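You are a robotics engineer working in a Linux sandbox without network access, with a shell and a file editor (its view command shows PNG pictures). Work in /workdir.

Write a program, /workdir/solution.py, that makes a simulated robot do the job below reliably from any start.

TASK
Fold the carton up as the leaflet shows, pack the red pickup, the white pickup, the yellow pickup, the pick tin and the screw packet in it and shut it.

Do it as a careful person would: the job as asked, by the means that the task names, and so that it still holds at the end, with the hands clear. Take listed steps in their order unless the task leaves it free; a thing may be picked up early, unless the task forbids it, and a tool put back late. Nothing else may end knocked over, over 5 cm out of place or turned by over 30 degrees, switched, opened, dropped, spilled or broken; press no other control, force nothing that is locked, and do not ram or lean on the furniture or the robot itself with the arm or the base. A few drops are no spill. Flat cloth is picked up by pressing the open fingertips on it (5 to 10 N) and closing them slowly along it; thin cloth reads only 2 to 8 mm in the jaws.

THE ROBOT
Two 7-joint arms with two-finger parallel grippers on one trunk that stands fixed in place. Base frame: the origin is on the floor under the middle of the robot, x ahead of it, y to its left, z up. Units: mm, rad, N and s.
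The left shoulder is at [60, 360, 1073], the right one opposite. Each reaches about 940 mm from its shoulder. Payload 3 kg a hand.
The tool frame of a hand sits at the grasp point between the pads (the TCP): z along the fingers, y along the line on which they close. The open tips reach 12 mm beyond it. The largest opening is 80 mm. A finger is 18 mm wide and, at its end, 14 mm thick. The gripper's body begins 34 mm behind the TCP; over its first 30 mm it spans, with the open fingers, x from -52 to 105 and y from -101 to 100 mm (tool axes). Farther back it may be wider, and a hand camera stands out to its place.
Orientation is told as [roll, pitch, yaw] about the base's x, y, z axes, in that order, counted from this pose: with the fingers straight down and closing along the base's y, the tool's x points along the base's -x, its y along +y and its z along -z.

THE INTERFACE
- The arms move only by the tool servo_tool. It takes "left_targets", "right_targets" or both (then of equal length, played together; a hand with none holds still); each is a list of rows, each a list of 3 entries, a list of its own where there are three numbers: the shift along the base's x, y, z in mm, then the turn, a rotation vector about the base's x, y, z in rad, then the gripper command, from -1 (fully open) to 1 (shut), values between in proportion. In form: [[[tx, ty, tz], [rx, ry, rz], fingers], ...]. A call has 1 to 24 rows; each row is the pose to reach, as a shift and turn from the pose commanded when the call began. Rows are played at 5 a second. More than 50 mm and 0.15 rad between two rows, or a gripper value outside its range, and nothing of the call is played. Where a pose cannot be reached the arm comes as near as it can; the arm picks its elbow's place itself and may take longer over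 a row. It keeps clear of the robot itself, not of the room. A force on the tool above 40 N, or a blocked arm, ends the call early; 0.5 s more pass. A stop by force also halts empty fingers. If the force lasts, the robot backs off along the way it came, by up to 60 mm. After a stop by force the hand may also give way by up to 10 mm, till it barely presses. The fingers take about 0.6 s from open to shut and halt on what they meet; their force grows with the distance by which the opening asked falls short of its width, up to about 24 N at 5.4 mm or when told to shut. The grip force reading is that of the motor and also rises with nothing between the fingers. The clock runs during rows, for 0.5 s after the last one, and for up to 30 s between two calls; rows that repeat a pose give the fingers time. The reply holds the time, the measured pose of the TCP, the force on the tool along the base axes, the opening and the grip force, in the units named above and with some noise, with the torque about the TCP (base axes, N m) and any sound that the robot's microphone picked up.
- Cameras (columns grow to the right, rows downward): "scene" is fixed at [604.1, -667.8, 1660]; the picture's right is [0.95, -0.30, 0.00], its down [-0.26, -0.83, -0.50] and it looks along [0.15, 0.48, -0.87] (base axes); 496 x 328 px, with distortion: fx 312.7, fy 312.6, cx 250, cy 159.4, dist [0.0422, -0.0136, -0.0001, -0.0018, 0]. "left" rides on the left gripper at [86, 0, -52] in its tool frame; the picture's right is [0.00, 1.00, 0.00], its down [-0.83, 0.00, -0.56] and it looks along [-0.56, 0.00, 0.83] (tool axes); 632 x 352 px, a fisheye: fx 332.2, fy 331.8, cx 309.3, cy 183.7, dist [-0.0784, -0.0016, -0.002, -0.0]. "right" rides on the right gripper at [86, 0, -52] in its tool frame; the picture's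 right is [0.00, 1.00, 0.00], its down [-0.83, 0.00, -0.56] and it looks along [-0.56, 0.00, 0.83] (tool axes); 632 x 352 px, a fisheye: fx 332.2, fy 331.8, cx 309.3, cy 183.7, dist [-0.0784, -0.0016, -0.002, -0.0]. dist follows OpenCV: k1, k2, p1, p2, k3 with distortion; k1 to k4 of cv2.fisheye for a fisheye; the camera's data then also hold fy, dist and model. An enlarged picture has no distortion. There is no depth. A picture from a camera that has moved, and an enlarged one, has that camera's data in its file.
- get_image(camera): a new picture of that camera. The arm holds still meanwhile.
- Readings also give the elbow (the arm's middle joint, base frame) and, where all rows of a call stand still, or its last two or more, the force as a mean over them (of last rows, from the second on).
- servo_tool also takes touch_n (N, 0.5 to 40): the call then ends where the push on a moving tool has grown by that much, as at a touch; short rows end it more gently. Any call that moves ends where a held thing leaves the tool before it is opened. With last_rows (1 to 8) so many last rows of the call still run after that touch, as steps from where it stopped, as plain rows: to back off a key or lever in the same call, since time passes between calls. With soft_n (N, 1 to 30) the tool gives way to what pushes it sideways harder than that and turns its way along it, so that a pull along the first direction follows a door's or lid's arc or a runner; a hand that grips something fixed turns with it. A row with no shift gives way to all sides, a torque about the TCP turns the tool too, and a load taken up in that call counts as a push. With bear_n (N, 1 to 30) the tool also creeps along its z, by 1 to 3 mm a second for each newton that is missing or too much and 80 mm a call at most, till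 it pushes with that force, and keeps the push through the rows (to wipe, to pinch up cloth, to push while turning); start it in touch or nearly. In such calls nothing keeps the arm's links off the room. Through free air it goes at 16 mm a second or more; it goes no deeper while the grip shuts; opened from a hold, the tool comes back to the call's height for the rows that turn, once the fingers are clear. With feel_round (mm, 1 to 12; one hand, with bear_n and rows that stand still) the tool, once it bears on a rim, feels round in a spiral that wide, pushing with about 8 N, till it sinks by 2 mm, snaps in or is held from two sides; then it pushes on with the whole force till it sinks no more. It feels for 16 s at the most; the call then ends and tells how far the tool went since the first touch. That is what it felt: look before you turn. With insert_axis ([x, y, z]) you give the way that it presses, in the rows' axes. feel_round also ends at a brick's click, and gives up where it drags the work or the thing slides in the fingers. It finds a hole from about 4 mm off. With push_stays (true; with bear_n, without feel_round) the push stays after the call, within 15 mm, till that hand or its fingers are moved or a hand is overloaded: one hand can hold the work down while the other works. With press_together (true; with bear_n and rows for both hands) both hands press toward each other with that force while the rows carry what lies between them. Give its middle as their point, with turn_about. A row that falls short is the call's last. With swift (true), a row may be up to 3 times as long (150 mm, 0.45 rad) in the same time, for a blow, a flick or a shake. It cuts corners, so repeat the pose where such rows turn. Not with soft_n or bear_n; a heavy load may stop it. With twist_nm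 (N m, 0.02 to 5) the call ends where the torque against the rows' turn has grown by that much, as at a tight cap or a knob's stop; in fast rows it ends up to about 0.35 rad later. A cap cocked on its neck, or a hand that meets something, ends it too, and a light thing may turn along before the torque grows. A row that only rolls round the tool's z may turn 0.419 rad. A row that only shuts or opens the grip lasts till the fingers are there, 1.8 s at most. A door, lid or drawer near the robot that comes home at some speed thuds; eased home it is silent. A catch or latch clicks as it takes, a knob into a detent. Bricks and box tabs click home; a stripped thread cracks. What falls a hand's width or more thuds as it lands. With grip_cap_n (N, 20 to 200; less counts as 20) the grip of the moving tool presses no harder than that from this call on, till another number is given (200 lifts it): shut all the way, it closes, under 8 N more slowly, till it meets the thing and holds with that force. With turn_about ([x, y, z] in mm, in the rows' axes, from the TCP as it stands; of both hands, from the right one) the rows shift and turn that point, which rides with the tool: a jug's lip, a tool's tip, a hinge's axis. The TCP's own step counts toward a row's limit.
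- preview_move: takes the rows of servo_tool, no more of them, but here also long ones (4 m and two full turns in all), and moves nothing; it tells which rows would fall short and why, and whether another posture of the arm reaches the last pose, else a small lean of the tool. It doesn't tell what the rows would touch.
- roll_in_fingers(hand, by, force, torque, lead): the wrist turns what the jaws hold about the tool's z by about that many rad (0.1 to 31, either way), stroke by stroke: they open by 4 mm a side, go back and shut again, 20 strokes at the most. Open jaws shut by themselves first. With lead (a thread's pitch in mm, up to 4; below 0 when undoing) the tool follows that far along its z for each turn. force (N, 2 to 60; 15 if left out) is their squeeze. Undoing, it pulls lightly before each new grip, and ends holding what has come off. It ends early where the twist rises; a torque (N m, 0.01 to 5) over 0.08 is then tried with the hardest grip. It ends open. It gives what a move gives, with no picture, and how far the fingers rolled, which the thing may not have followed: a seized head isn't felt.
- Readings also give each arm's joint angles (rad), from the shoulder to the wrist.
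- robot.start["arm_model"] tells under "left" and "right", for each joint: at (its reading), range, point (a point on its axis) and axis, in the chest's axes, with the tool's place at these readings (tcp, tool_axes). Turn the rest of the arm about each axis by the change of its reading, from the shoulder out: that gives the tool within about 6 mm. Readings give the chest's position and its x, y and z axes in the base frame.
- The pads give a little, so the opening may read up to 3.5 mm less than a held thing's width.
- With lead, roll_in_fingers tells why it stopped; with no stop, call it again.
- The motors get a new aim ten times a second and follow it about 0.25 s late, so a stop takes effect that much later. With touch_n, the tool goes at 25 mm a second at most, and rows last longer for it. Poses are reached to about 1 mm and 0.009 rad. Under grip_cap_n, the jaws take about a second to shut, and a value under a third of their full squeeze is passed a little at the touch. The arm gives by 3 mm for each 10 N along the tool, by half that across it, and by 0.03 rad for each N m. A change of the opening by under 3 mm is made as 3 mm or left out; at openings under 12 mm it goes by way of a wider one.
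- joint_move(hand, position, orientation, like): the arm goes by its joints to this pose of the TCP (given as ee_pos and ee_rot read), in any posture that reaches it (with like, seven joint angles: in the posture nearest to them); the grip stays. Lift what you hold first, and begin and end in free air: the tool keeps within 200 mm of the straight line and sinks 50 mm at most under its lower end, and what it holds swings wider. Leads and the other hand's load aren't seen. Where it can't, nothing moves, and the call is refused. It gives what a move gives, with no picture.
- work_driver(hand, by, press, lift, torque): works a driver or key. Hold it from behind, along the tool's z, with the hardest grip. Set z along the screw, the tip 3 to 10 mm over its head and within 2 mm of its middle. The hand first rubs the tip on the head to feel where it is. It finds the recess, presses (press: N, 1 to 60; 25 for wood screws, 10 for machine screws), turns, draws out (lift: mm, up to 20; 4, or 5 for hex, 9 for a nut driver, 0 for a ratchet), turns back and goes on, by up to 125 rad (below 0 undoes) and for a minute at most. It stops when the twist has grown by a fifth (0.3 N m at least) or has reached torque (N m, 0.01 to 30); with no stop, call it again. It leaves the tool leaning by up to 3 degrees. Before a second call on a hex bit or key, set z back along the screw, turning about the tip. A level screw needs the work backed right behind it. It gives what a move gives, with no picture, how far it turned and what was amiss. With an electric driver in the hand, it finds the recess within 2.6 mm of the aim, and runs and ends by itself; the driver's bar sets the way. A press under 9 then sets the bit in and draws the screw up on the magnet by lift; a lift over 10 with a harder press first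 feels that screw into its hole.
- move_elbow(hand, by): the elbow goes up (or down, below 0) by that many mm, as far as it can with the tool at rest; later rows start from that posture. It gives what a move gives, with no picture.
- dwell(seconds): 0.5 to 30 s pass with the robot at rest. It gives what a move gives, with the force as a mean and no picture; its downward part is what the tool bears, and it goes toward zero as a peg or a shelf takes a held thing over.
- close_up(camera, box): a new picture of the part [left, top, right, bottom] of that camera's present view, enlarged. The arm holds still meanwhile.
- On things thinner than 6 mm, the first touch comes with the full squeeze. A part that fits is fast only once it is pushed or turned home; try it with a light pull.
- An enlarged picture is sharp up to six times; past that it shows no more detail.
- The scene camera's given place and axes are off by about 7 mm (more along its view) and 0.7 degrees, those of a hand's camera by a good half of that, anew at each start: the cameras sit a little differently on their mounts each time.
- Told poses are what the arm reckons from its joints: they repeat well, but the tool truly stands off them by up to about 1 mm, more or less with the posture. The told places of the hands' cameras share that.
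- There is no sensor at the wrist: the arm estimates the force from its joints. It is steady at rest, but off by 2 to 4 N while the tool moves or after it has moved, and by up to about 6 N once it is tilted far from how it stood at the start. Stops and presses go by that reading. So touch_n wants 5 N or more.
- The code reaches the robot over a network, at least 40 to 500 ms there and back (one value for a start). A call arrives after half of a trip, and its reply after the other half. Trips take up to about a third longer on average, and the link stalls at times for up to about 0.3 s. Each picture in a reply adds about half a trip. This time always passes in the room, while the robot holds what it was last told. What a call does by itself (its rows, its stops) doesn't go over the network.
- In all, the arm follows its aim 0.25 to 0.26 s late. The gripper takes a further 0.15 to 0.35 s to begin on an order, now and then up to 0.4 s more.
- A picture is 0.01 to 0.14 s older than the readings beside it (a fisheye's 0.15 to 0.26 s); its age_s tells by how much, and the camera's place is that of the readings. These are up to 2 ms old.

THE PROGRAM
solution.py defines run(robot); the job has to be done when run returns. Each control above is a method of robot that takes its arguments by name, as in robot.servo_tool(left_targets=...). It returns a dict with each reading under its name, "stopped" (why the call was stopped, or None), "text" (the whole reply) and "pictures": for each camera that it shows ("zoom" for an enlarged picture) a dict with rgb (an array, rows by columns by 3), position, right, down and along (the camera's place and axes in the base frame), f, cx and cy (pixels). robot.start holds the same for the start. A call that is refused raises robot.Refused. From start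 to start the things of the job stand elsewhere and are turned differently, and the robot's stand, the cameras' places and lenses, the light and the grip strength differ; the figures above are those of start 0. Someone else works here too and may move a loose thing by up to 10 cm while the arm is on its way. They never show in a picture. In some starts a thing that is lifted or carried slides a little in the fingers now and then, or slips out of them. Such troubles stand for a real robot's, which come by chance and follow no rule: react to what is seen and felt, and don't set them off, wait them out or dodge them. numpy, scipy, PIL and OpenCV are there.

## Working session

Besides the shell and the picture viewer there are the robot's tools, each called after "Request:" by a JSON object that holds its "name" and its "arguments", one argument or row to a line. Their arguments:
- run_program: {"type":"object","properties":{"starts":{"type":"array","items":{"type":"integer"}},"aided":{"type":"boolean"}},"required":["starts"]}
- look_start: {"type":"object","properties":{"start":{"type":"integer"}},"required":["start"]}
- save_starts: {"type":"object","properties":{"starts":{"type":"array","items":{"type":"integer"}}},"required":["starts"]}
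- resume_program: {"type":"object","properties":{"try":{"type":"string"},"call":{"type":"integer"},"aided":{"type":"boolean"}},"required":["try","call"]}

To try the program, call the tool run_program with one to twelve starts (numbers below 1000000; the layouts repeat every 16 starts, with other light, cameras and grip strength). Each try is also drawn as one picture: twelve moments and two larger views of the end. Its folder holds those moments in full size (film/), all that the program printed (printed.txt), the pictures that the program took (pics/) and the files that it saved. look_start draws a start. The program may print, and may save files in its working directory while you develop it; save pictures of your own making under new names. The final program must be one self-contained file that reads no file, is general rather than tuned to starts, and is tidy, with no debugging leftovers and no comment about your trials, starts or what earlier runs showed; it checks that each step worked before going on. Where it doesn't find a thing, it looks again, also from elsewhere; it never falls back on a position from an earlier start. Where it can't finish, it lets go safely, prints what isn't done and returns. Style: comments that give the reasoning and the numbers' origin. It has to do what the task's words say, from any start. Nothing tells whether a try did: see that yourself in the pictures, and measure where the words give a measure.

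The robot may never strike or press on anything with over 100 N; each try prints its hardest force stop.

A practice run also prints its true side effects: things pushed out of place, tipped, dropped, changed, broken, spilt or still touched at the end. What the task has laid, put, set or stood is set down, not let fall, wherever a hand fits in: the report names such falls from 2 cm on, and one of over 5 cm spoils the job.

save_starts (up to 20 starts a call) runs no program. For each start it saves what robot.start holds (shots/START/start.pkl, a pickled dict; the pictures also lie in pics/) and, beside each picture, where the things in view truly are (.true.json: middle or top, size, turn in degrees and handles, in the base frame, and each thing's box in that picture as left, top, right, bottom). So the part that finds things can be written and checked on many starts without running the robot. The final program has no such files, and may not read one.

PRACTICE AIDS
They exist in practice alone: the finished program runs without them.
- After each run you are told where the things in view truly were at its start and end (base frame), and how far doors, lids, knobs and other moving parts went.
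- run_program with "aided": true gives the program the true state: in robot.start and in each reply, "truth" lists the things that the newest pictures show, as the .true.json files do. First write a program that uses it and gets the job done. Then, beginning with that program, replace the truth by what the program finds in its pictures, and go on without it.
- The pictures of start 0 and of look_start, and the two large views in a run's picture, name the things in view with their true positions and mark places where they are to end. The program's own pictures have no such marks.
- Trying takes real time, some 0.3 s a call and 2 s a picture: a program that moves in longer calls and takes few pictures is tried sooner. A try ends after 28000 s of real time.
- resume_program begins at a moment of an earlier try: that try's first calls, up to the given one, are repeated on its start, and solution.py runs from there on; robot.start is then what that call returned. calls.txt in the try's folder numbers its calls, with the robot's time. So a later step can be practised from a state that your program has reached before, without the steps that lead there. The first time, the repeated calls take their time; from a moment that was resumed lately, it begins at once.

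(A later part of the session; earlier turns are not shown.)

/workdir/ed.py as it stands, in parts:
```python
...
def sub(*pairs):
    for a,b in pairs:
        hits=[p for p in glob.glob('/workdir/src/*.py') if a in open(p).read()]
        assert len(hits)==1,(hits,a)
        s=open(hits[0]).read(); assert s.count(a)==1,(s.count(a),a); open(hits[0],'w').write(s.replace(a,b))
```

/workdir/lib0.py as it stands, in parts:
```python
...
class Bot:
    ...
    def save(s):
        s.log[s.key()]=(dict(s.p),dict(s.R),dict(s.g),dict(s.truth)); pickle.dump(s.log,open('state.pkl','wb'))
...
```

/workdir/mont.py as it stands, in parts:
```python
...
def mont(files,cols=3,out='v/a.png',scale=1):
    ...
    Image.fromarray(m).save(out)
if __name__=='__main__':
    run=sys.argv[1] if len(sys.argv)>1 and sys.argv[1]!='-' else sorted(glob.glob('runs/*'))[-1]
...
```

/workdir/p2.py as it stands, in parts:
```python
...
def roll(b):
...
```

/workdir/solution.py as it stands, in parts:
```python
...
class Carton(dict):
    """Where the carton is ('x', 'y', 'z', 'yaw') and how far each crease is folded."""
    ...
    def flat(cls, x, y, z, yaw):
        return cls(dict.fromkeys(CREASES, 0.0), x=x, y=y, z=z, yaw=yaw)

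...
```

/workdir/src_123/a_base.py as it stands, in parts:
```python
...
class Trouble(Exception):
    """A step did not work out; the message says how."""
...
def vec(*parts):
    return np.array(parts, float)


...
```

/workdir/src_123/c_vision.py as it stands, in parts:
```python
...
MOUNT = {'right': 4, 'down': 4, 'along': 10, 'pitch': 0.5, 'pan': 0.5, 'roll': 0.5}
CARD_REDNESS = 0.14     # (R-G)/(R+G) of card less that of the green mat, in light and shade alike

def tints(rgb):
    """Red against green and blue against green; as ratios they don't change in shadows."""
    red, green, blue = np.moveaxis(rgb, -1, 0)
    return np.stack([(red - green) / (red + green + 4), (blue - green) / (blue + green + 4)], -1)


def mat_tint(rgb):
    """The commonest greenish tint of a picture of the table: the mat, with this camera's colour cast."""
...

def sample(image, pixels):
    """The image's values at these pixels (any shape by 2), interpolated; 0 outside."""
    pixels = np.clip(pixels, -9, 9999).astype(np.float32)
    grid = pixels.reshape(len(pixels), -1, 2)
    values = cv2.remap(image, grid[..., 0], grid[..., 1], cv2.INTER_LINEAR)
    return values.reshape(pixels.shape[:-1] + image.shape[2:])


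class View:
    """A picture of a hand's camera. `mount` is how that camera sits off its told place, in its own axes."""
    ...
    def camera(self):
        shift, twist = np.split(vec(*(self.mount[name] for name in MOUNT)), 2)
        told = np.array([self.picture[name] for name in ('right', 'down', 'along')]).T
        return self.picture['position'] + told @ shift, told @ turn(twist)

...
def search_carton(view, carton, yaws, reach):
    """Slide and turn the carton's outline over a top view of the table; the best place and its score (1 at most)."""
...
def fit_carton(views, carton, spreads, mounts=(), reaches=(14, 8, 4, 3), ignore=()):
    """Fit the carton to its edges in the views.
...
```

```bash
cd /workdir && cp solution.py final_124.py && cp -r src src_124 && cat runs/124_start137/calls.txt; ls runs/124_start137/pics; cat src/e_setup.py; cat src/j_job.py
```

```text
1 4.2 s servo_tool
2 6.7 s servo_tool
3 7.8 s servo_tool
4 8.1 s get_image
5 10.9 s servo_tool
6 13.1 s servo_tool
7 15.4 s servo_tool
8 16.6 s servo_tool
9 16.8 s get_image
10 20.1 s servo_tool
11 22.2 s servo_tool
12 23.1 s servo_tool
000_left.json
000_left.png
000_right.json
000_right.png
000_scene.json
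000_scene.png
005_right.json
005_right.png
011_right.json
011_right.png

# ---------------------------------------------------------------- the job

POSE_SPREAD = {'x': 15, 'y': 15, 'yaw': 4}
OVERHANG_AT = 60        # the blank is folded with its middle this far in from the table's front edge


class Bench:
    """What is known of the table and the carton, and the looks and small moves that all steps share."""

    def __init__(self, robot):
        self.robot = robot
        self.hands = Hands(robot)
        self.mount = {hand: dict.fromkeys(MOUNT, 0.0) for hand in (LEFT, RIGHT)}
        self.mat = {}
        self.pressing = {}          # the hands that hold card down, and at which point
        self.loaded = set()         # the hands that carry a thing
        self.carton = None
        self.front = None           # the table's front edge, as a frame with +x across the table
        self.room = None            # in that frame, the y up to which the table is clear beyond the carton

    # -- small moves, given in the carton frame

    def axes(self, yaw, lean_x=0, lean_y=0):
        return self.carton.axes @ pointing(yaw, lean_x, lean_y)

    def height(self, above):
        return self.carton['z'] + above

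    def park(self, hand):
        """Out of the other hand's way, and of its camera's."""
        side = 1 if hand == LEFT else -1
        place = vec(520, 200 if hand == LEFT else -560, 1020)
        self.hands.travel(hand, place, pointing(-90 * side), OPEN, over=self.hands.tcp[hand][2] + 60)

    def press(self, hand, point, axes, opening, force, over=110):
        """Hold the card down with the fingertips."""
        if hand in self.pressing:
            return
        tcp = self.carton.place(*point) - leading(axes, -UP, opening)
        self.hands.travel(hand, tcp + UP * 20, axes, opening, self.height(over))
        # A pressing arm creeps away from its shoulder by a quarter of its give, so aim that much nearer.
        inward = unit((SHOULDER[hand] - tcp) * (1, 1, 0))
        self.hands.go(hand, to(tcp + UP * 5, mm=15), to(tcp + (inward / 4 - UP) * force * GIVE, mm=2))
        if self.hands.lag(hand)[2] < force * GIVE / 3:
            raise Trouble('the holding hand found nothing to press on')
        self.pressing[hand] = point

    def lift_off(self, hand, by=80):
        self.pressing.pop(hand, None)
        self.hands.go(hand, *self.hands.relieve(hand), to(self.hands.measured(hand)[0] + UP * by, mm=30))

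    def let_go(self):
        """After trouble: take the pushes out, open what is pinched and draw both hands back along their fingers."""
        for hand in (RIGHT, LEFT):
            try:
                if hand in self.pressing:
                    self.lift_off(hand)
                    continue
                tcp, axes = self.hands.measured(hand)
                if self.carton and tcp[2] < self.height(200):
                    pinches = self.hands.opening[hand] < self.hands.width(hand) - 1.5
                    self.hands.go(hand, to(tcp, opening=self.hands.width(hand) + 14 * pinches, mm=5, wait=0.6),
                                  to(tcp - axes[:, 2] * 60, mm=12), to(tcp - axes[:, 2] * 60 + UP * 30))
            except Blocked:
                continue

    def achieve(self, what, is_done, act, tries=3):
        """Act till the check passes. After a blocked move the hands are taken off and the step starts afresh."""
        reason = 'it did not stay'
        for attempt in range(tries + 1):
            try:
                if is_done():
                    return
                if attempt < tries:
                    act(attempt)
            except Trouble as trouble:
                print(f'Trouble with {what}: {trouble}.')
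                reason = trouble
                self.let_go()
        raise Trouble(f'{what} ({reason})')

    # -- looks

    def view(self, hand):
        # A picture is up to 0.26 s older than the readings, so the arm has to have stood still before.
        self.hands.go(hand, to(wait=0.2))
        picture = self.robot.get_image(camera=hand)['pictures'][hand]
        if hand not in self.mat:
            self.mat[hand] = mat_tint(picture['rgb'])
        return View(picture, self.mount[hand], self.mat[hand])

    def view_from(self, hand, tcp, axes, over=110):
        self.hands.travel(hand, tcp, axes, 0 if hand in self.loaded else OPEN, self.height(over))
        return self.view(hand)

    def observe(self, hand, point, angles, scans=(), loose=(), over=110):
        """Look at the carton from a pose in its own frame, and bring its place and creases up to date.

        `scans` maps the creases whose angle is in doubt to their possible range; those in `loose` are only refined.
        """
        views = []
        for shift in (vec(0, 0, 0), vec(-30, 0, 60), vec(30, 0, 110)):      # from elsewhere, if it isn't found
            views.append(self.view_from(hand, self.carton.place(*(shift + point)), self.axes(*angles), over))
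            carton, share = self.interpret(views, self.carton, dict(scans), loose)
            if share < 0.6:     # someone may have moved it
                moved, _ = search_carton(views[-1], self.carton, np.arange(-45, 46, 3), 140)
                carton, share = max((carton, share), self.interpret(views, moved, dict(scans), loose),
                                    key=lambda result: result[1])
            if share >= 0.4:
                self.carton = carton
                return views[-1]
        raise Trouble('the carton is not where it was, nor near there')

    @staticmethod
    def interpret(views, expected, scans, loose):
        """The carton's place and the creases' angles mislead each other, so each is tried first in turn."""
        results = []
        for carton in (fit_carton(views, expected, POSE_SPREAD, reaches=(16, 8, 4), ignore=scans)[0], Carton(expected)):
            for crease, (low, high) in scans.items():
                carton[crease] = scan_crease(views, carton, crease, np.arange(low, high + 1, 2.0))
            spreads = {**POSE_SPREAD, **dict.fromkeys([*scans, *loose], 5)}
            results.append(fit_carton(views, carton, spreads, reaches=(8, 4, 3)))
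        return max(results, key=lambda result: result[1])

    # -- finding the blank

    def find_blank(self):
        """Look over the table ahead for the flat blank, at any turn and on any usual table height."""
        for x, y in ((720, -240), (700, 0), (680, -460)):
            self.hands.travel(RIGHT, vec(x, y, 1030), pointing(0, 20), OPEN, over=1030)
            view = self.view(RIGHT)
            found = [search_carton(view, Carton.flat(x, y, z, 0), np.arange(-180, 180, 4), 260)
                     for z in (700, 740, 780)]
            blank, share = fit_carton([view], max(found, key=lambda result: result[1])[0],
                                      {'x': 50, 'y': 50, 'z': 30, 'yaw': 10}, reaches=(20, 14, 8, 4, 3))
            if share > 0.55:
                self.carton = blank
                return view
        raise Trouble('the blank was not found')

    def survey(self):
        """Find the blank, and use its known outline to learn how the right camera really sits."""
        self.park(LEFT)
        views = [self.find_blank()]
        middle = self.carton.place(0, -75, 0)
        for shift, angles in (((-30, -30, 160), (90, -10, -15)), ((-90, 0, 220), (180, -10, 0)),
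                              ((-40, 60, 200), (90, 0, 0))):
            views.append(self.view_from(RIGHT, middle + shift, pointing(*angles)))
        spreads = {'x': 50, 'y': 50, 'yaw': 10}
        self.carton, _ = fit_carton(views, self.carton, {**spreads, 'z': 30}, [self.mount[RIGHT]], (20, 12, 6, 3))
        # Pictures can't tell a lower table from a camera set further back; a touch does.
        tcp = self.carton.place(0, 0, CARD + TIP)
        self.hands.travel(RIGHT, tcp + UP * 25, pointing(90), 0, self.height(110))
        if not self.hands.go(RIGHT, to(tcp + UP * 12, mm=5), to(tcp - UP * 20, mm=1.2), touch_n=6):
            raise Trouble('the table was not felt')
        self.hands.go(RIGHT, to(self.hands.tcp[RIGHT] - UP * 3, mm=1.5, wait=0.4))
        self.carton['z'] = self.hands.measured(RIGHT)[0][2] - TIP - CARD + 0.3 * self.hands.lag(RIGHT)[2]
        self.report('touch', RIGHT, ())
        self.lift_off(RIGHT)
        self.carton, _ = fit_carton(views, self.carton, spreads, [self.mount[RIGHT]], (12, 6, 3, 3))
        if min(fit_carton([view], self.carton, POSE_SPREAD, reaches=(3,))[1] for view in views) < 0.45:
            raise Trouble('the pictures of the blank do not agree')
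        x, yaw = table_front(views, self.carton['z'])
        self.front = Carton.flat(x, 0, self.carton['z'], yaw)
        self.room = self.clear_up_to(views)

    def on_table(self):
        """The carton's distance in from the table's front edge, its place along it and its turn against it."""
        x, y, _ = self.front.axes.T @ (self.carton.place(0, 0, 0) - self.front.place(0, 0, 0))
        return x, y, wrap(self.carton['yaw'] - self.front['yaw'])

    def laid_at(self, x, y, yaw=0):
        """The carton as it would lie at such a place on the table."""
        x, y, _ = self.front.place(x, y, 0)
        return self.carton.changed({'x': x, 'y': y, 'yaw': self.front['yaw'] + yaw})

    def clear_up_to(self, views):
        """How far toward the left the strip of table that the carton needs shows bare mat (or the carton)."""
        step, start = 3.0, self.on_table()[1]
        grid = table_grid((32, 200), (start, start + 420), 0, step) @ self.front.axes.T + self.front.place(0, 0, 0)
        clear = np.zeros(grid.shape[:2], bool)
        for view in views:
            clear |= np.logical_and(*view.shows_mat(grid))
        covered = np.isfinite(self.carton.first_hit(views[-1].camera()[0], grid.reshape(-1, 3))).reshape(clear.shape)
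        clear |= cv2.dilate(covered.astype(np.uint8), np.ones((5, 5))) > 0
        taken = cv2.morphologyEx((~clear).astype(np.uint8), cv2.MORPH_OPEN, np.ones((4, 4))).any(1)
        return start + step * (taken.argmax() if taken.any() else len(taken))

    # -- bringing the blank to the table's edge

    def draw_blank(self, goal):
        """Slide the blank with the fingertips on its middle; they have more friction on it than the mat has."""
        self.press(RIGHT, (0, -70, CARD), self.axes(90), OPEN, 12)
        self.hands.go(RIGHT, to(self.hands.tcp[RIGHT] + goal.place(0, 0, 0) - self.carton.place(0, 0, 0), mm=4))
        self.lift_off(RIGHT)
        self.carton = goal

    def shove(self, contacts, goal):
        """Push the blank to the goal with the two open fingers on these two points of its edge (None: on top)."""
        if contacts is None:
            return self.draw_blank(goal)
        a, b = vec(*contacts[0], 0), vec(*contacts[1], 0)
        way = np.cross(UP, unit(b - a))
        opening = np.linalg.norm(b - a) - FINGER
        yaw = wrap(math.degrees(math.atan2(way[1], way[0])) - 45, 180) + 45
        # Leaning the way of the push makes the fingertips' lowest edge lead, which the 3 mm card needs.
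        axes = pointing(yaw, *(way[:2] * (18 if way[0] < -0.5 else 6)))

        def pose(carton, back=0):
            turned = carton.axes @ axes
            tip = turned @ vec(HALF_FINGER * np.sign(axes[:, 0] @ way), 0, TIP)
            return carton.place(*((a + b) / 2 - way * back)) - tip, turned

        tcp, turned = pose(self.carton, back=9)
        self.hands.travel(RIGHT, tcp + UP * 25, turned, opening, self.height(90))
        self.hands.go(RIGHT, to(tcp + UP * 5, mm=15), to(tcp, mm=2), to(pose(self.carton)[0], mm=4),
                      to(*pose(goal), mm=8, deg=1.7), to(pose(goal, back=6)[0] + UP * 3, mm=6),
                      to(pose(goal, back=6)[0] + UP * 60))
        self.carton = goal

    def folding_range(self):
        """Where along the table the blank may lie to be folded."""
        # Its front end must clear what lies beyond it, and the far front ear (128, 130) be in the left hand's reach.
        y_most = min(self.room - 205, -160)
        ahead = self.front['x'] + OVERHANG_AT + 128 - SHOULDER[LEFT][0]
        return min(SHOULDER[LEFT][1] - 130 - math.sqrt(max(835 ** 2 - ahead ** 2, 0)), y_most - 16), y_most

    def next_shove(self):
        """Which edge to push and where to, or None if the blank lies right."""
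        x, y, yaw = self.on_table()
        far_side = (135.5, -22), (133.5, -112)
        y_least, y_most = self.folding_range()
        if abs(yaw) > 7 and x > OVERHANG_AT + 15:
            # Pushed about 150 mm off its middle, the blank turns about a point as far off on the other side.
            contacts, pivot = (((122.8, -190), (122.8, -268)), 70) if yaw > 0 else (((135.5, 30), (133.5, 116)), -225)
            if np.linalg.norm((self.carton.place(*contacts[0], 0) - SHOULDER[RIGHT])[:2]) > 800:
                return far_side[::-1], self.laid_at(x - 45 * cos(yaw), y - 45 * sin(yaw), yaw * 0.85)
            left = yaw - np.clip(yaw, -22, 22)
            return (sorted(contacts, key=lambda p: p[1]),
                    self.laid_at(x - pivot * (sin(yaw) - sin(left)), y + pivot * (cos(yaw) - cos(left)), left))
        if y > y_most:      # the fingers need 35 mm between its front end and what lies beyond
            return (((45, 192.8), (-45, 192.8)) if self.room - y > 192.8 + 35 else None,
                    self.laid_at(x, max(y_most - 12, (y_most + y_least) / 2)))
        if y < y_least:
            return ((-45, -339), (45, -339)), self.laid_at(x, min(y_least + 25, (y_most + y_least) / 2))
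        if x < OVERHANG_AT - 5 or (abs(yaw) > 2.5 and x < OVERHANG_AT + 3):
            return ((-135.5, -22), (-133.5, -112)), self.laid_at(OVERHANG_AT + 8 + 3 * abs(yaw), y)
        if x > OVERHANG_AT + 3:
            return far_side[::-1], self.laid_at(OVERHANG_AT, y)
        return None

    def lay_blank(self):
        """Lay the blank square to the table, its near edges over the front edge, where a finger gets under them."""
        def lies_right():
            self.observe(RIGHT, (10, -50, 230), (0, 15, 0))
            return self.next_shove() is None

        self.achieve('laying the blank at the edge', lies_right, lambda _: self.shove(*self.next_shove()), tries=10)

    def calibrate_left(self):
        """The blank's place is known by now, so its outline tells how the left camera sits."""
        self.park(RIGHT)
        views = [self.view_from(LEFT, self.carton.place(*point), self.axes(*angles))
                 for point, angles in (((20, 90, 210), (0, 10, 10)), ((10, 110, 190), (-90, 0, 0)),
                                       ((-20, 110, 210), (-170, -10, 10)))]
        self.carton, share = fit_carton(views, self.carton, {'x': 0.2, 'y': 0.2, 'yaw': 0.05}, [self.mount[LEFT]],
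                                        (24, 20, 12, 6, 3, 3))
        if share < 0.5:
            raise Trouble("the left camera's pictures of the blank do not agree")



# ---------------------------------------------------------------- the whole job

def take_step(job, step):
    """Each step begins by looking at how things stand, so one that has failed can be taken again."""
    try:
        step()
    except Trouble as trouble:
        print(f'Taking a step again after trouble with {trouble}.')
        job.let_go()
        step()


def give_up(job):
    job.let_go()
    for hand in (LEFT, RIGHT):
        with contextlib.suppress(Blocked):
            job.park(hand)


def run(robot):
    job = Closer(robot)
    stages = {'laying out the blank': (job.survey, job.lay_blank, job.calibrate_left),
              'the sides and their ears': (job.fold_sides, job.fold_ears, job.stand_sides),
              'the front wall': (job.fold_front,),
              'the back wall': (job.fold_back,),
              "the lid's wings and flap": (job.start_wings, job.fold_wings, job.fold_flap),
              'packing': (job.pack,),
              'shutting the lid': (job.shut,)}
    for done, steps in enumerate(stages.values()):
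        try:
            for step in steps:
                take_step(job, step)
        except Exception as trouble:        # whatever it is, the hands must not be left pressing or holding
            give_up(job)
            print(f'Gave up: {trouble}. Not done: {"; ".join(list(stages)[done:])}.')
            return
    print('The carton is folded, packed and shut.')
```

View /workdir/runs/124_start137/film.png

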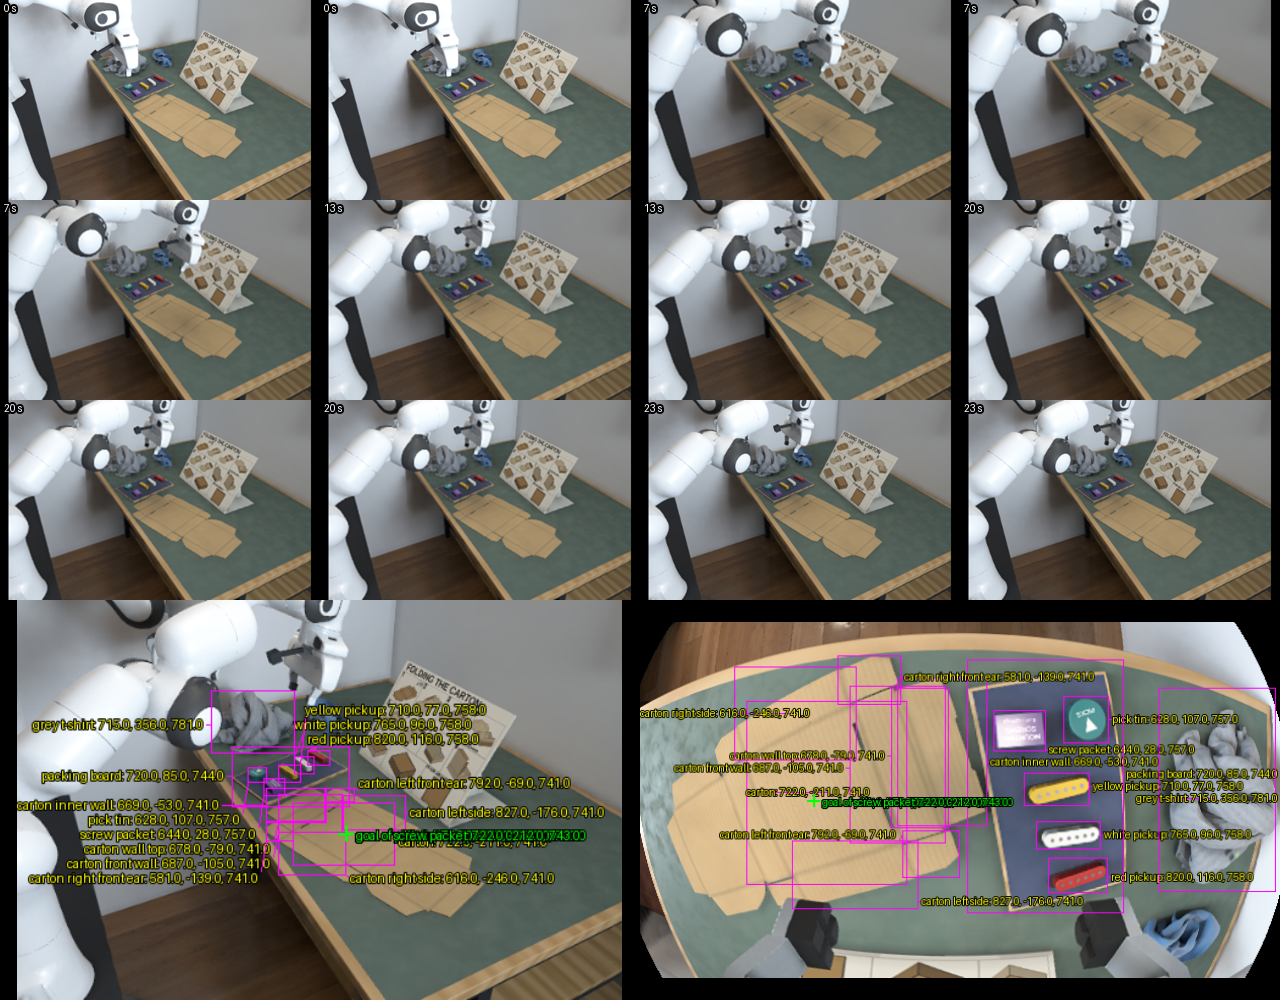

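```bash
cd /workdir && sed -n 90,200p src/c_vision.py; cat > t137.py <<'E'
import json,sys,numpy as np
from PIL import Image
from solution import *
def load(f):
    p=json.load(open(f+'.json')); p={k:(np.array(v) if isinstance(v,list) else v) for k,v in p.items()}; p['rgb']=np.array(Image.open(f+'.png').convert('RGB')); return p
if __name__=='__main__':
  for n in ['005','011']:
    p=load('runs/124_start137/pics/'+n+'_right'); m=mat_tint(p['rgb']); print(n,p['position'],m)
    v=View(p,{k:0 for k in MOUNT},m); x,y=720,-240
    found=[search_carton(v,Carton.flat(x,y,z,0),np.arange(-180,180,4),260) for z in (700,740,780)]
    for c,s in found: print([round(c[k]) for k in('x','y','z','yaw')],round(s,2))
    b,s=fit_carton([v],max(found,key=lambda r:r[1])[0],{'x':50,'y':50,'z':30,'yaw':10},reaches=(20,14,8,4,3)); print([round(b[k]) for k in('x','y','z','yaw')],s)
    Image.fromarray(np.vstack([p['rgb'],np.repeat(np.uint8(np.clip(v.redness*128+64,0,255))[...,None],3,2)])).save(f'v/{n}.png')
E
python3 t137.py; python3 -c "
from mont import mont
mont(['v/005.png','v/011.png'],cols=2)"
```

```text
    span = 400 + step * round(reach / step)
    top = view.cardness(table_grid((-span, span + 1), (-span, span + 1), 0, step) + origin)
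    best = (-1, carton)
    for yaw in yaws:
        turned = cv2.warpAffine(pattern, cv2.getRotationMatrix2D((100, 100), -float(yaw), 1), pattern.shape)
        _, score, _, (column, row) = cv2.minMaxLoc(cv2.matchTemplate(top, turned, cv2.TM_CCORR))
        if score > best[0]:
            best = score, carton.changed({'x': carton['x'] + column * step + 400 - span,
                                          'y': carton['y'] + row * step + 400 - span,
                                          'yaw': wrap(carton['yaw'] + yaw)})
    return best[1], best[0]


def area_match(view, carton, grid):
    """From -1 to 1: how far a grid on the table shows card where this carton would hide it, and mat elsewhere."""
    covered = np.isfinite(carton.first_hit(view.camera()[0], grid.reshape(-1, 3))).reshape(grid.shape[:2])
    return np.mean(view.cardness(grid) * np.where(covered, 1, -1))


class Edges:
    """The edges that the carton should show in a view, and where the picture has them."""

    def __init__(self, view, carton):
        self.view = view
        eye = view.camera()[0]
        axes, shifts = carton.frames()
        unfolded = (EDGE_NEIGHBOUR >= 0) & ((axes[EDGE_PANEL, :, 2] * axes[EDGE_NEIGHBOUR, :, 2]).sum(1) > cos(20))
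        axes, shifts = axes[EDGE_PANEL], shifts[EDGE_PANEL]
        middle = np.einsum('nij,nj->ni', axes, EDGE_POINT) + shifts
        out, face, sight = np.einsum('nij,nj->ni', axes, EDGE_OUT), axes[..., 2], unit(eye - middle)
        # Of the two long corners of a cut edge, the outline is the one that lies farther out as seen from here.
        depth = -np.sign((out * sight).sum(1) * (face * sight).sum(1)) * CARD / 2
        point = middle + face * depth[:, None]
        along = np.cross(face, out)
        aside = unit(np.cross(along, sight))
        aside *= np.sign((aside * (out + face * depth[:, None] * 0.1)).sum(1))[:, None]
        distance = np.linalg.norm(eye - middle, axis=1)
        before, behind = np.split((carton.first_hit(eye, np.vstack([middle, point + 3 * aside])) - 1)
                                  * np.tile(distance, 2), 2)
        pixel = view.project(point)
        tangent = unit(view.project(point + along) - pixel + 1e-9)
        normal = tangent[:, ::-1] * (1, -1)
        normal *= np.sign((normal * (view.project(point + aside) - pixel)).sum(1))[:, None]
        # Keep what isn't hidden and has either the table or clearly more distant card behind it.
        keep = ((before > -5) & (behind > 8) & (sample(view.valid, pixel) > 0.99)
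                & (abs((along * sight).sum(1)) < 0.95) & ~unfolded)
        self.panel, self.point = EDGE_PANEL[keep], (EDGE_POINT + UP * depth[:, None])[keep]
        self.pixel, self.normal, self.tangent = pixel[keep], normal[keep], tangent[keep]
        self.outline = np.isinf(behind[keep])

    def strengths(self, offsets):
        """How much like an edge the picture is at these offsets (pixels) along each normal, about 0 to 1."""
        if not len(self.panel):
            return np.zeros((0, len(offsets)))
        line = self.pixel[:, None] + self.normal[:, None] * offsets[:, None]
        line = line[:, :, None] + self.tangent[:, None, None] * vec(-2, 0, 2)[:, None]
        across = 1.5 * self.normal[:, None, None]

        def drop(image):
            return (sample(image, line - across) - sample(image, line + across)).mean(2)

        # Against the mat the change of tint is sure. Against wood or other card there is only that of shade.
        reddish = np.minimum(*(sample(self.view.redness, line + side).mean(2) for side in (-across, across))) > 0.65
        shade = np.minimum(abs(drop(self.view.light)) * 1.5, 0.6) * reddish
        strength = np.maximum(drop(self.view.redness) * (self.outline[:, None] & ~reddish), shade)
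        return strength * (sample(self.view.valid, line).min(2) > 0.99)

    def find(self, reach):
        """Look up to `reach` pixels to both sides for the picture's edge; near ones are preferred."""
        offsets = np.arange(-reach - 1, reach + 1.1, 0.5)
        strength = self.strengths(offsets)
        peak = np.zeros_like(strength)
        peak[:, 1:-1] = strength[:, 1:-1] * (strength[:, 1:-1] >= np.maximum(strength[:, :-2], strength[:, 2:]))
        at = (peak * np.exp(-0.5 * (offsets / reach) ** 2)).argmax(1)
        height = peak[np.arange(len(at)), at]
        top = np.maximum(strength - 0.6 * height[:, None], 0) * (abs(offsets - offsets[at, None]) <= 2)
        self.offset = (top * offsets).sum(1) / (top.sum(1) + 1e-9)
        on_mat = sample(self.view.redness, (self.pixel + self.normal * (self.offset[:, None] + 3))[:, None])[:, 0] < 0.3
        self.weight = np.clip((height - 0.15) * 2.5, 0, 1) * np.where(on_mat, 1, 0.2)

    def misfit(self, frames):
        """How far (pixels) the edges of a carton with these panel frames lie off the found ones."""
        axes, shifts = frames
        point = np.einsum('nij,nj->ni', axes[self.panel], self.point) + shifts[self.panel]
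        return ((self.view.project(point) - self.pixel) * self.normal).sum(1) - self.offset


def fit_carton(views, carton, spreads, mounts=(), reaches=(14, 8, 4, 3), ignore=()):
    """Fit the carton to its edges in the views.

    `spreads` names the values that may change, each with how far off it is likely to be. The camera mounts
    in `mounts` are fitted too, in place; the panels beyond the creases in `ignore` are left out.
    Returns the carton and the share of its outline that was found.
    """
    carton = Carton(carton)
    free = [(carton, name, carton[name], spread) for name, spread in spreads.items()]
    free += [(mount, name, 0, spread) for mount in mounts for name, spread in MOUNT.items()]
    stiffness = np.array([spread ** -2.0 for *_, spread in free])

    def misfit():
        frames = carton.frames()
        return np.concatenate([e.misfit(frames) for e in edges])

    for reach in reaches:
        edges = [Edges(view, carton) for view in views]
        for e in edges:
            e.find(reach)
        weight = np.concatenate([e.weight * ~np.isin(e.panel, panels_beyond(ignore)) for e in edges])
        now, slopes = misfit(), []
        for owner, name, *_ in free:
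            owner[name] += 0.05
005 [ 655.7 -240.3 1108.3] [-0.03928698 -0.07482155]
[460, -232, 700, -168] 0.12
[460, -256, 740, -172] 0.13
[460, -312, 780, -176] 0.14
[438, -291, 793, -181] 0.2247191011235955
011 [ 656.2 -239.7 1108.3] [-0.0391116  -0.07551204]
[460, -228, 700, -168] 0.12
[460, -252, 740, -172] 0.13
[460, -292, 780, -176] 0.14
[467, -304, 799, -174] 0.20212765957446807
```

View /workdir/v/a.png

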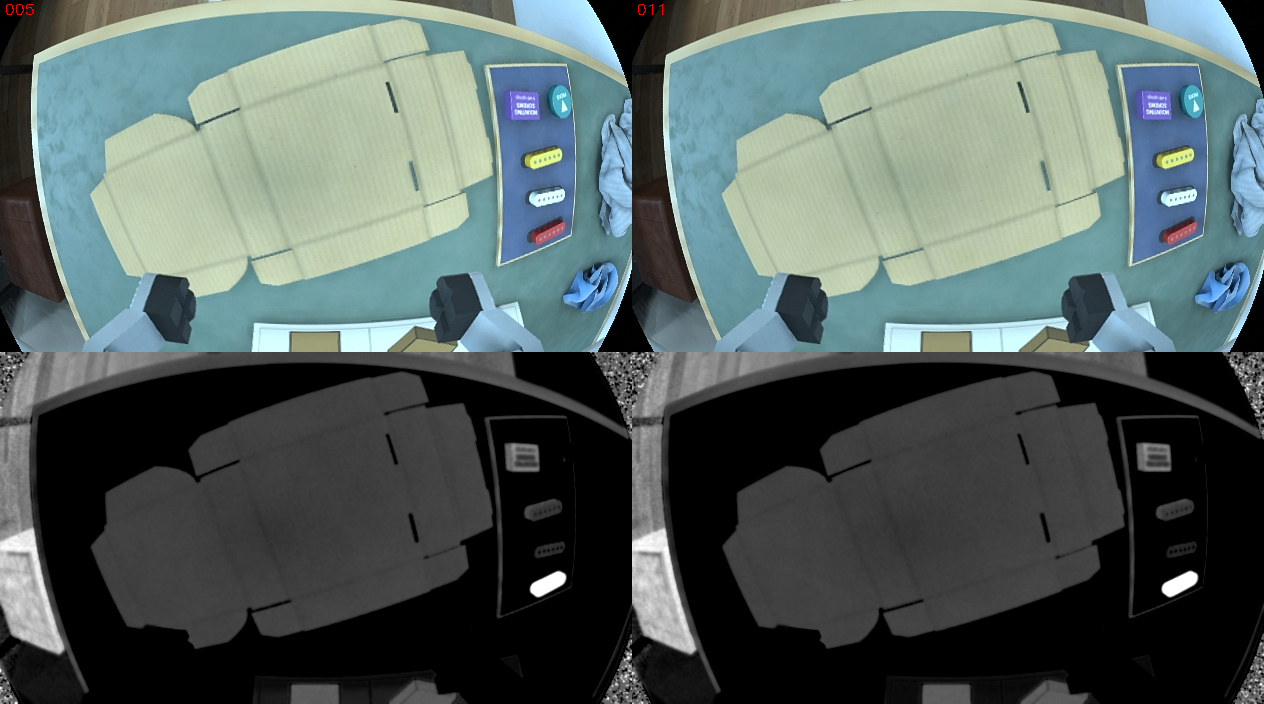

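```bash
cd /workdir && ls shots | tr '\n' ' '; cat > casts.py <<'E'
import glob,re,numpy as np,cv2,pickle
from PIL import Image
from final_124 import tints,mat_tint,Trouble
first={}
for d in sorted(glob.glob('runs/*_start*')):
    s=int(d.split('start')[1]); n=int(d[5:8])
    if n<100: continue
    try: c=open(d+'/calls.txt').read()
    except: continue
    for h in('right','left'):
        fs=[f for f in sorted(glob.glob(f'{d}/pics/*_{h}.png')) if '/000_' not in f]
        if fs and int(fs[0].split('/')[-1][:3])<(8 if h=='right' else 110): first[s,h]=fs[0]
pickle.dump(first,open('first.pkl','wb'))
for h in('right','left'):
    T=[]
    for (s,hh),f in first.items():
        if hh==h: T.append((s,*mat_tint(np.array(Image.open(f).convert('RGB')))))
    T=np.array(T); print(h,len(T),T[:,1:].mean(0).round(3),T[:,1:].std(0).round(3))
    for k in(1,2):
        o=T[T[:,k].argsort()]; print('  ',[(int(a),round(b,3),round(c,3)) for a,b,c in np.vstack([o[:3],o[-3:]]).tolist()])
E
python3 casts.py
```

```text
0 1 10 11 12 13 14 15 2 3 4 5 6 7 8 9 right 82 [-0.053 -0.046] [0.016 0.016]
   [(83, -0.095, -0.011), (111, -0.09, -0.011), (140, -0.078, -0.015), (123, -0.027, -0.055), (138, -0.025, -0.023), (73, -0.009, -0.066)]
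   [(132, -0.028, -0.082), (87, -0.038, -0.08), (89, -0.047, -0.08), (140, -0.078, -0.015), (83, -0.095, -0.011), (111, -0.09, -0.011)]
left 79 [-0.056 -0.046] [0.02  0.022]
   [(83, -0.126, 0.005), (111, -0.101, 0.005), (79, -0.098, -0.015), (65, -0.025, -0.068), (132, -0.023, -0.085), (100, -0.008, -0.092)]
   [(89, -0.029, -0.116), (100, -0.008, -0.092), (132, -0.023, -0.085), (108, -0.084, -0.003), (111, -0.101, 0.005), (83, -0.126, 0.005)]
```

```bash
cd /workdir && cat > casts2.py <<'E'
import pickle,numpy as np,cv2
from PIL import Image
from final_124 import tints,mat_tint
first=pickle.load(open('first.pkl','rb'))
D=[]
for (s,h),f in sorted(first.items()):
    rgb=np.array(Image.open(f).convert('RGB')); sm=cv2.blur(rgb.astype(np.float32),(7,7)); t=tints(sm)[sm.sum(2)>90]
    m=mat_tint(rgb)
    if s==137: m=np.median(t[(t[:,0]<-0.12)&(t[:,1]<0.15)],0); print(137,m)
    d=t-m; c=d[(abs(d[:,0]-0.14)<0.035)&(d[:,1]<-0.05)]
    D.append((s,h=='left',*np.median(c,0),len(c)/len(t),(np.linalg.norm(d,axis=1)<0.03).mean(),*m))
D=np.array(D)
for k in(0,1):
    E=D[D[:,1]==k]; print(k,E[:,2:].mean(0).round(3),E[:,2:].std(0).round(3),E[:,2:].min(0).round(3),E[:,2:].max(0).round(3))
print(D[D[:,0]==137].round(3))
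E
python3 casts2.py; grep -n "tint\|redness\|\.rgb\|\.light" src/[c-j]_*.py | cut -c1-170
```

```text
137 [-0.17335624  0.02541562]
0 [ 0.135 -0.098  0.36   0.301 -0.054 -0.045] [0.007 0.004 0.067 0.02  0.02  0.018] [ 0.122 -0.108  0.115  0.254 -0.173 -0.082] [ 0.147 -0.084  0.429  0.334 -0.009  0.025]
1 [ 0.139 -0.099  0.422  0.278 -0.056 -0.046] [0.006 0.004 0.059 0.015 0.02  0.022] [ 0.123 -0.11   0.174  0.249 -0.126 -0.116] [ 0.149 -0.091  0.471  0.309 -0.008  0.005]
[[ 1.37e+02  0.00e+00  1.34e-01 -1.00e-01  4.05e-01  2.89e-01 -1.73e-01
   2.50e-02]]
src/c_vision.py:9:def tints(rgb):
src/c_vision.py:15:def mat_tint(rgb):
src/c_vision.py:16:    """The commonest greenish tint of a picture of the table: the mat, with this camera's colour cast."""
src/c_vision.py:18:    tint = tints(smooth)[smooth.sum(2) > 90]
src/c_vision.py:19:    tint = tint[(tint[:, 0] < 0) & (tint[:, 1] < 0.04)]
src/c_vision.py:20:    if len(tint) < 2000:
src/c_vision.py:22:    counts, bounds = np.histogram(tint[:, 0], 40, (-0.2, 0))
src/c_vision.py:23:    return np.median(tint[abs(tint[:, 0] - bounds[counts.argmax()]) < 0.015], 0)
src/c_vision.py:39:        self.rgb = cv2.GaussianBlur(picture['rgb'].astype(np.float32), (0, 0), 0.7)
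src/c_vision.py:40:        self.tint = (tints(self.rgb) - mat).astype(np.float32)
src/c_vision.py:41:        self.redness = self.tint[..., 0] / CARD_REDNESS         # 0 on the mat, 1 on card
src/c_vision.py:42:        self.light = np.log(self.rgb.sum(2) + 30)
src/c_vision.py:43:        rows, columns = np.indices(self.light.shape)
src/c_vision.py:66:        return np.clip(3 * sample(self.redness, pixels) - 1.5, -1, 1) * sample(self.valid, pixels)
src/c_vision.py:71:        tint = sample(cv2.blur(self.tint, (3, 3)), pixels)
src/c_vision.py:72:        return np.linalg.norm(tint, axis=-1) < 0.045, sample(self.valid, pixels) > 0.99
src/c_vision.py:151:        # Against the mat the change of tint is sure. Against wood or other card there is only that of shade.
src/c_vision.py:152:        reddish = np.minimum(*(sample(self.view.redness, line + side).mean(2) for side in (-across, across))) > 0.65
src/c_vision.py:153:        shade = np.minimum(abs(drop(self.view.light)) * 1.5, 0.6) * reddish
src/c_vision.py:154:        strength = np.maximum(drop(self.view.redness) * (self.outline[:, None] & ~reddish), shade)
src/c_vision.py:167:        on_mat = sample(self.view.redness, (self.pixel + self.normal * (self.offset[:, None] + 3))[:, None])[:, 0] < 0.3
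src/e_setup.py:90:            self.mat[hand] = mat_tint(picture['rgb'])
src/h_pack.py:68:    tint = np.clip(sample(view.tint, pixels) + MAT_TINT, -0.9, 0.9)
src/h_pack.py:69:    balanced = np.insert((1 + tint) / (1 - tint), 1, 1, -1) * (sample(view.rgb[..., 1], pixels) * seen)[..., None]
src/h_pack.py:77:        # The mat is pale too, but greener. Where the picture is overexposed, its tint tells nothing.
src/h_pack.py:78:        pale = (saturation < 0.22) & (bright & (tint[..., 0] > MAT_TINT[0] + 0.02) | (balanced[..., 1] > 225))
```

Request:
{"name": "save_starts", "arguments": {
  "starts": [137,200,201,202,203,204,205,206,207,208,209,210,211,212,213,214,215,216,217,218]
}}

```text
shots/137: start.pkl, pics/000_scene.true.json, pics/000_right.true.json, pics/000_left.true.json
shots/200: start.pkl, pics/000_scene.true.json, pics/000_right.true.json, pics/000_left.true.json
shots/201: start.pkl, pics/000_scene.true.json, pics/000_right.true.json, pics/000_left.true.json
shots/202: start.pkl, pics/000_scene.true.json, pics/000_right.true.json, pics/000_left.true.json
shots/203: start.pkl, pics/000_scene.true.json, pics/000_right.true.json, pics/000_left.true.json
shots/204: start.pkl, pics/000_scene.true.json, pics/000_right.true.json, pics/000_left.true.json
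shots/205: start.pkl, pics/000_scene.true.json, pics/000_right.true.json, pics/000_left.true.json
shots/206: start.pkl, pics/000_scene.true.json, pics/000_right.true.json, pics/000_left.true.json
shots/207: start.pkl, pics/000_scene.true.json, pics/000_right.true.json, pics/000_left.true.json
shots/208: start.pkl, pics/000_scene.true.json, pics/000_right.true.json, pics/000_left.true.json
shots/209: start.pkl, pics/000_scene.true.json, pics/000_right.true.json, pics/000_left.true.json
shots/210: start.pkl, pics/000_scene.true.json, pics/000_right.true.json, pics/000_left.true.json
shots/211: start.pkl, pics/000_scene.true.json, pics/000_right.true.json, pics/000_left.true.json
shots/212: start.pkl, pics/000_scene.true.json, pics/000_right.true.json, pics/000_left.true.json
shots/213: start.pkl, pics/000_scene.true.json, pics/000_right.true.json, pics/000_left.true.json
shots/214: start.pkl, pics/000_scene.true.json, pics/000_right.true.json, pics/000_left.true.json
shots/215: start.pkl, pics/000_scene.true.json, pics/000_right.true.json, pics/000_left.true.json
shots/216: start.pkl, pics/000_scene.true.json, pics/000_right.true.json, pics/000_left.true.json
shots/217: start.pkl, pics/000_scene.true.json, pics/000_right.true.json, pics/000_left.true.json
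shots/218: start.pkl, pics/000_scene.true.json, pics/000_right.true.json, pics/000_left.true.json
```

```bash
cd /workdir && python3 - <<'E'
from ed import sub
s=open('src/c_vision.py').read()
a=s.index('def mat_tint'); b=s.index('def sample')
s=s[:a]+'''def mat_tint(rgb):
    """The mat's tints under this light's and this camera's colour cast, from a picture of the blank on it."""
    smooth = cv2.blur(rgb.astype(np.float32), (7, 7))
    tint = tints(smooth)[smooth.sum(2) > 90]
    counts, bounds, _ = np.histogram2d(*tint.T, 100, [(-0.5, 0.5)] * 2)
    counts = cv2.GaussianBlur(counts, (0, 0), 1.5)
    # A cast shifts all tints alike, even till card reads green. So look for two common tints that differ as these do.
    pairs = np.minimum(counts, np.roll(counts, np.int32(np.round(-100 * CARD_TINT)), (0, 1)))
    rough = bounds[list(np.unravel_index(pairs.argmax(), pairs.shape))] + 0.005
    near = tint[(abs(tint - rough) < (0.02, 0.04)).all(1)]
    if len(near) < 2000:
        raise Trouble('the green mat is not in view')
    return np.median(near, 0)


'''+s[b:]
open('src/c_vision.py','w').write(s)
sub(("CARD_REDNESS = 0.14     # (R-G)/(R+G) of card less that of the green mat, in light and shade alike",
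     "CARD_TINT = vec(0.14, -0.10)    # (R-G)/(R+G) and (B-G)/(B+G) of card less those of the green mat"),
    ("self.tint[..., 0] / CARD_REDNESS         # 0","self.tint[..., 0] / np.float32(CARD_TINT[0])     # 0"))
E
./fin; cat > casts3.py <<'E'
import pickle,numpy as np,cv2
from PIL import Image
import final_124 as O, solution as N
first=pickle.load(open('first.pkl','rb')); rng=np.random.default_rng(0)
D=[];W=[]
for (s,h),f in sorted(first.items()):
    rgb=np.array(Image.open(f).convert('RGB')); n=N.mat_tint(rgb)
    if s==137: print(n)
    else: D.append(n-O.mat_tint(rgb))
    for k in range(4):
        g=np.exp(rng.uniform(-.35,.35,2)); r=np.clip(rgb*np.array([g[0],1,g[1]])/max(g.max(),1)**.5,0,255)
        W.append(N.mat_tint(r)-np.tanh(np.arctanh(n)+np.log(g)/2))
D=np.array(D);W=np.array(W); print(D.mean(0).round(4),abs(D).max(0).round(4),abs(W).max(0).round(4),(abs(W).max(1)>.015).sum(),len(W))
E
python3 casts3.py; python3 t137.py
cat > shotcast.py <<'E'
import glob,numpy as np,solution as N
from PIL import Image
R=[]
for d in glob.glob('shots/*'):
    r=[int(d[6:])]
    for h in('right','left'):
        rgb=np.array(Image.open(f'{d}/pics/000_{h}.png').convert('RGB')).astype(np.float32)
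        f=np.vstack([rgb[325:345,105:135].reshape(-1,3),rgb[320:345,490:520].reshape(-1,3)]); m=np.median(f,0)
        r+=[*N.tints(m),m[1]]
    R.append(r)
R=np.array(R); np.set_printoptions(suppress=True,precision=3,linewidth=150); print(len(R),R[:,1:].mean(0),R[:,1:].std(0))
for k in(4,5,1,6):
    o=R[R[:,k].argsort()]; print(k); print(np.vstack([o[:3],o[-3:]]))
E
python3 shotcast.py
```

```text
1918 lines
[-0.17705324  0.01752576]
[ 0.0003 -0.    ] [0.0032 0.0043] [0.0149 0.017 ] 1 644
005 [ 655.7 -240.3 1108.3] [-0.17705324  0.01752576]
[796, -400, 700, -176] 0.52
[716, -212, 740, 20] 0.76
[720, -208, 780, 16] 0.7
[718, -210, 743, 18] 0.9414225941422594
011 [ 656.2 -239.7 1108.3] [-0.1781887   0.01722651]
[796, -400, 700, -176] 0.52
[716, -212, 740, 20] 0.75
[720, -208, 780, 16] 0.7
[718, -210, 744, 18] 0.9414225941422594
36 [  0.004  -0.017 110.639   0.002  -0.004 111.569] [ 0.033  0.024 16.563  0.016  0.016 18.409]
4
[[ 15.     -0.017   0.008 115.     -0.043   0.02   95.   ]
 [  0.     -0.012   0.016 122.     -0.023   0.022 129.   ]
 [203.     -0.043  -0.019 106.     -0.022   0.021 116.   ]
 [216.      0.018  -0.028 108.      0.024  -0.025  99.   ]
 [ 14.      0.015  -0.026  97.      0.025  -0.026  96.   ]
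 [210.      0.039  -0.03  120.      0.028  -0.022 136.   ]]
5
[[ 10.      0.008  -0.017 116.      0.009  -0.028 108.   ]
 [ 14.      0.015  -0.026  97.      0.025  -0.026  96.   ]
 [216.      0.018  -0.028 108.      0.024  -0.025  99.   ]
 [203.     -0.043  -0.019 106.     -0.022   0.021 116.   ]
 [  0.     -0.012   0.016 122.     -0.023   0.022 129.   ]
 [  2.      0.02   -0.003 142.      0.011   0.037 129.   ]]
1
[[137.     -0.125   0.071 155.     -0.014   0.01  147.   ]
 [ 11.     -0.05   -0.044  93.      0.011  -0.022 135.   ]
 [203.     -0.043  -0.019 106.     -0.022   0.021 116.   ]
 [210.      0.039  -0.03  120.      0.028  -0.022 136.   ]
 [207.      0.044  -0.018 139.     -0.004   0.004 139.   ]
 [  7.      0.078  -0.058  98.      0.014  -0.01  102.   ]]
6
[[206.     -0.021   0.015  96.     -0.018   0.017  84.   ]
 [211.      0.016  -0.017  90.      0.011   0.     85.   ]
 [200.      0.003   0.011  90.      0.016   0.006  88.   ]
 [202.      0.018  -0.007 134.      0.01   -0.004 140.   ]
 [137.     -0.125   0.071 155.     -0.014   0.01  147.   ]
 [  9.      0.024  -0.021 122.      0.012  -0.006 159.   ]]
```

Request:
{"name": "save_starts", "arguments": {
  "starts": [219,220,221,222,223,224,225,226,227,228,229,230,231,232,233,234,235,236,237,238]
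}}

```text
shots/219: start.pkl, pics/000_scene.true.json, pics/000_right.true.json, pics/000_left.true.json
shots/220: start.pkl, pics/000_scene.true.json, pics/000_right.true.json, pics/000_left.true.json
shots/221: start.pkl, pics/000_scene.true.json, pics/000_right.true.json, pics/000_left.true.json
shots/222: start.pkl, pics/000_scene.true.json, pics/000_right.true.json, pics/000_left.true.json
shots/223: start.pkl, pics/000_scene.true.json, pics/000_right.true.json, pics/000_left.true.json
shots/224: start.pkl, pics/000_scene.true.json, pics/000_right.true.json, pics/000_left.true.json
shots/225: start.pkl, pics/000_scene.true.json, pics/000_right.true.json, pics/000_left.true.json
shots/226: start.pkl, pics/000_scene.true.json, pics/000_right.true.json, pics/000_left.true.json
shots/227: start.pkl, pics/000_scene.true.json, pics/000_right.true.json, pics/000_left.true.json
shots/228: start.pkl, pics/000_scene.true.json, pics/000_right.true.json, pics/000_left.true.json
shots/229: start.pkl, pics/000_scene.true.json, pics/000_right.true.json, pics/000_left.true.json
shots/230: start.pkl, pics/000_scene.true.json, pics/000_right.true.json, pics/000_left.true.json
shots/231: start.pkl, pics/000_scene.true.json, pics/000_right.true.json, pics/000_left.true.json
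shots/232: start.pkl, pics/000_scene.true.json, pics/000_right.true.json, pics/000_left.true.json
shots/233: start.pkl, pics/000_scene.true.json, pics/000_right.true.json, pics/000_left.true.json
shots/234: start.pkl, pics/000_scene.true.json, pics/000_right.true.json, pics/000_left.true.json
shots/235: start.pkl, pics/000_scene.true.json, pics/000_right.true.json, pics/000_left.true.json
shots/236: start.pkl, pics/000_scene.true.json, pics/000_right.true.json, pics/000_left.true.json
shots/237: start.pkl, pics/000_scene.true.json, pics/000_right.true.json, pics/000_left.true.json
shots/238: start.pkl, pics/000_scene.true.json, pics/000_right.true.json, pics/000_left.true.json
```

Request:
{"name": "save_starts", "arguments": {
  "starts": [239,240,241,242,243,244,245,246,247,248,249,250,251,252,253,254,255,256,257,258]
}}

```text
shots/239: start.pkl, pics/000_scene.true.json, pics/000_right.true.json, pics/000_left.true.json
shots/240: start.pkl, pics/000_scene.true.json, pics/000_right.true.json, pics/000_left.true.json
shots/241: start.pkl, pics/000_scene.true.json, pics/000_right.true.json, pics/000_left.true.json
shots/242: start.pkl, pics/000_scene.true.json, pics/000_right.true.json, pics/000_left.true.json
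shots/243: start.pkl, pics/000_scene.true.json, pics/000_right.true.json, pics/000_left.true.json
shots/244: start.pkl, pics/000_scene.true.json, pics/000_right.true.json, pics/000_left.true.json
shots/245: start.pkl, pics/000_scene.true.json, pics/000_right.true.json, pics/000_left.true.json
shots/246: start.pkl, pics/000_scene.true.json, pics/000_right.true.json, pics/000_left.true.json
shots/247: start.pkl, pics/000_scene.true.json, pics/000_right.true.json, pics/000_left.true.json
shots/248: start.pkl, pics/000_scene.true.json, pics/000_right.true.json, pics/000_left.true.json
shots/249: start.pkl, pics/000_scene.true.json, pics/000_right.true.json, pics/000_left.true.json
shots/250: start.pkl, pics/000_scene.true.json, pics/000_right.true.json, pics/000_left.true.json
shots/251: start.pkl, pics/000_scene.true.json, pics/000_right.true.json, pics/000_left.true.json
shots/252: start.pkl, pics/000_scene.true.json, pics/000_right.true.json, pics/000_left.true.json
shots/253: start.pkl, pics/000_scene.true.json, pics/000_right.true.json, pics/000_left.true.json
shots/254: start.pkl, pics/000_scene.true.json, pics/000_right.true.json, pics/000_left.true.json
shots/255: start.pkl, pics/000_scene.true.json, pics/000_right.true.json, pics/000_left.true.json
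shots/256: start.pkl, pics/000_scene.true.json, pics/000_right.true.json, pics/000_left.true.json
shots/257: start.pkl, pics/000_scene.true.json, pics/000_right.true.json, pics/000_left.true.json
shots/258: start.pkl, pics/000_scene.true.json, pics/000_right.true.json, pics/000_left.true.json
```

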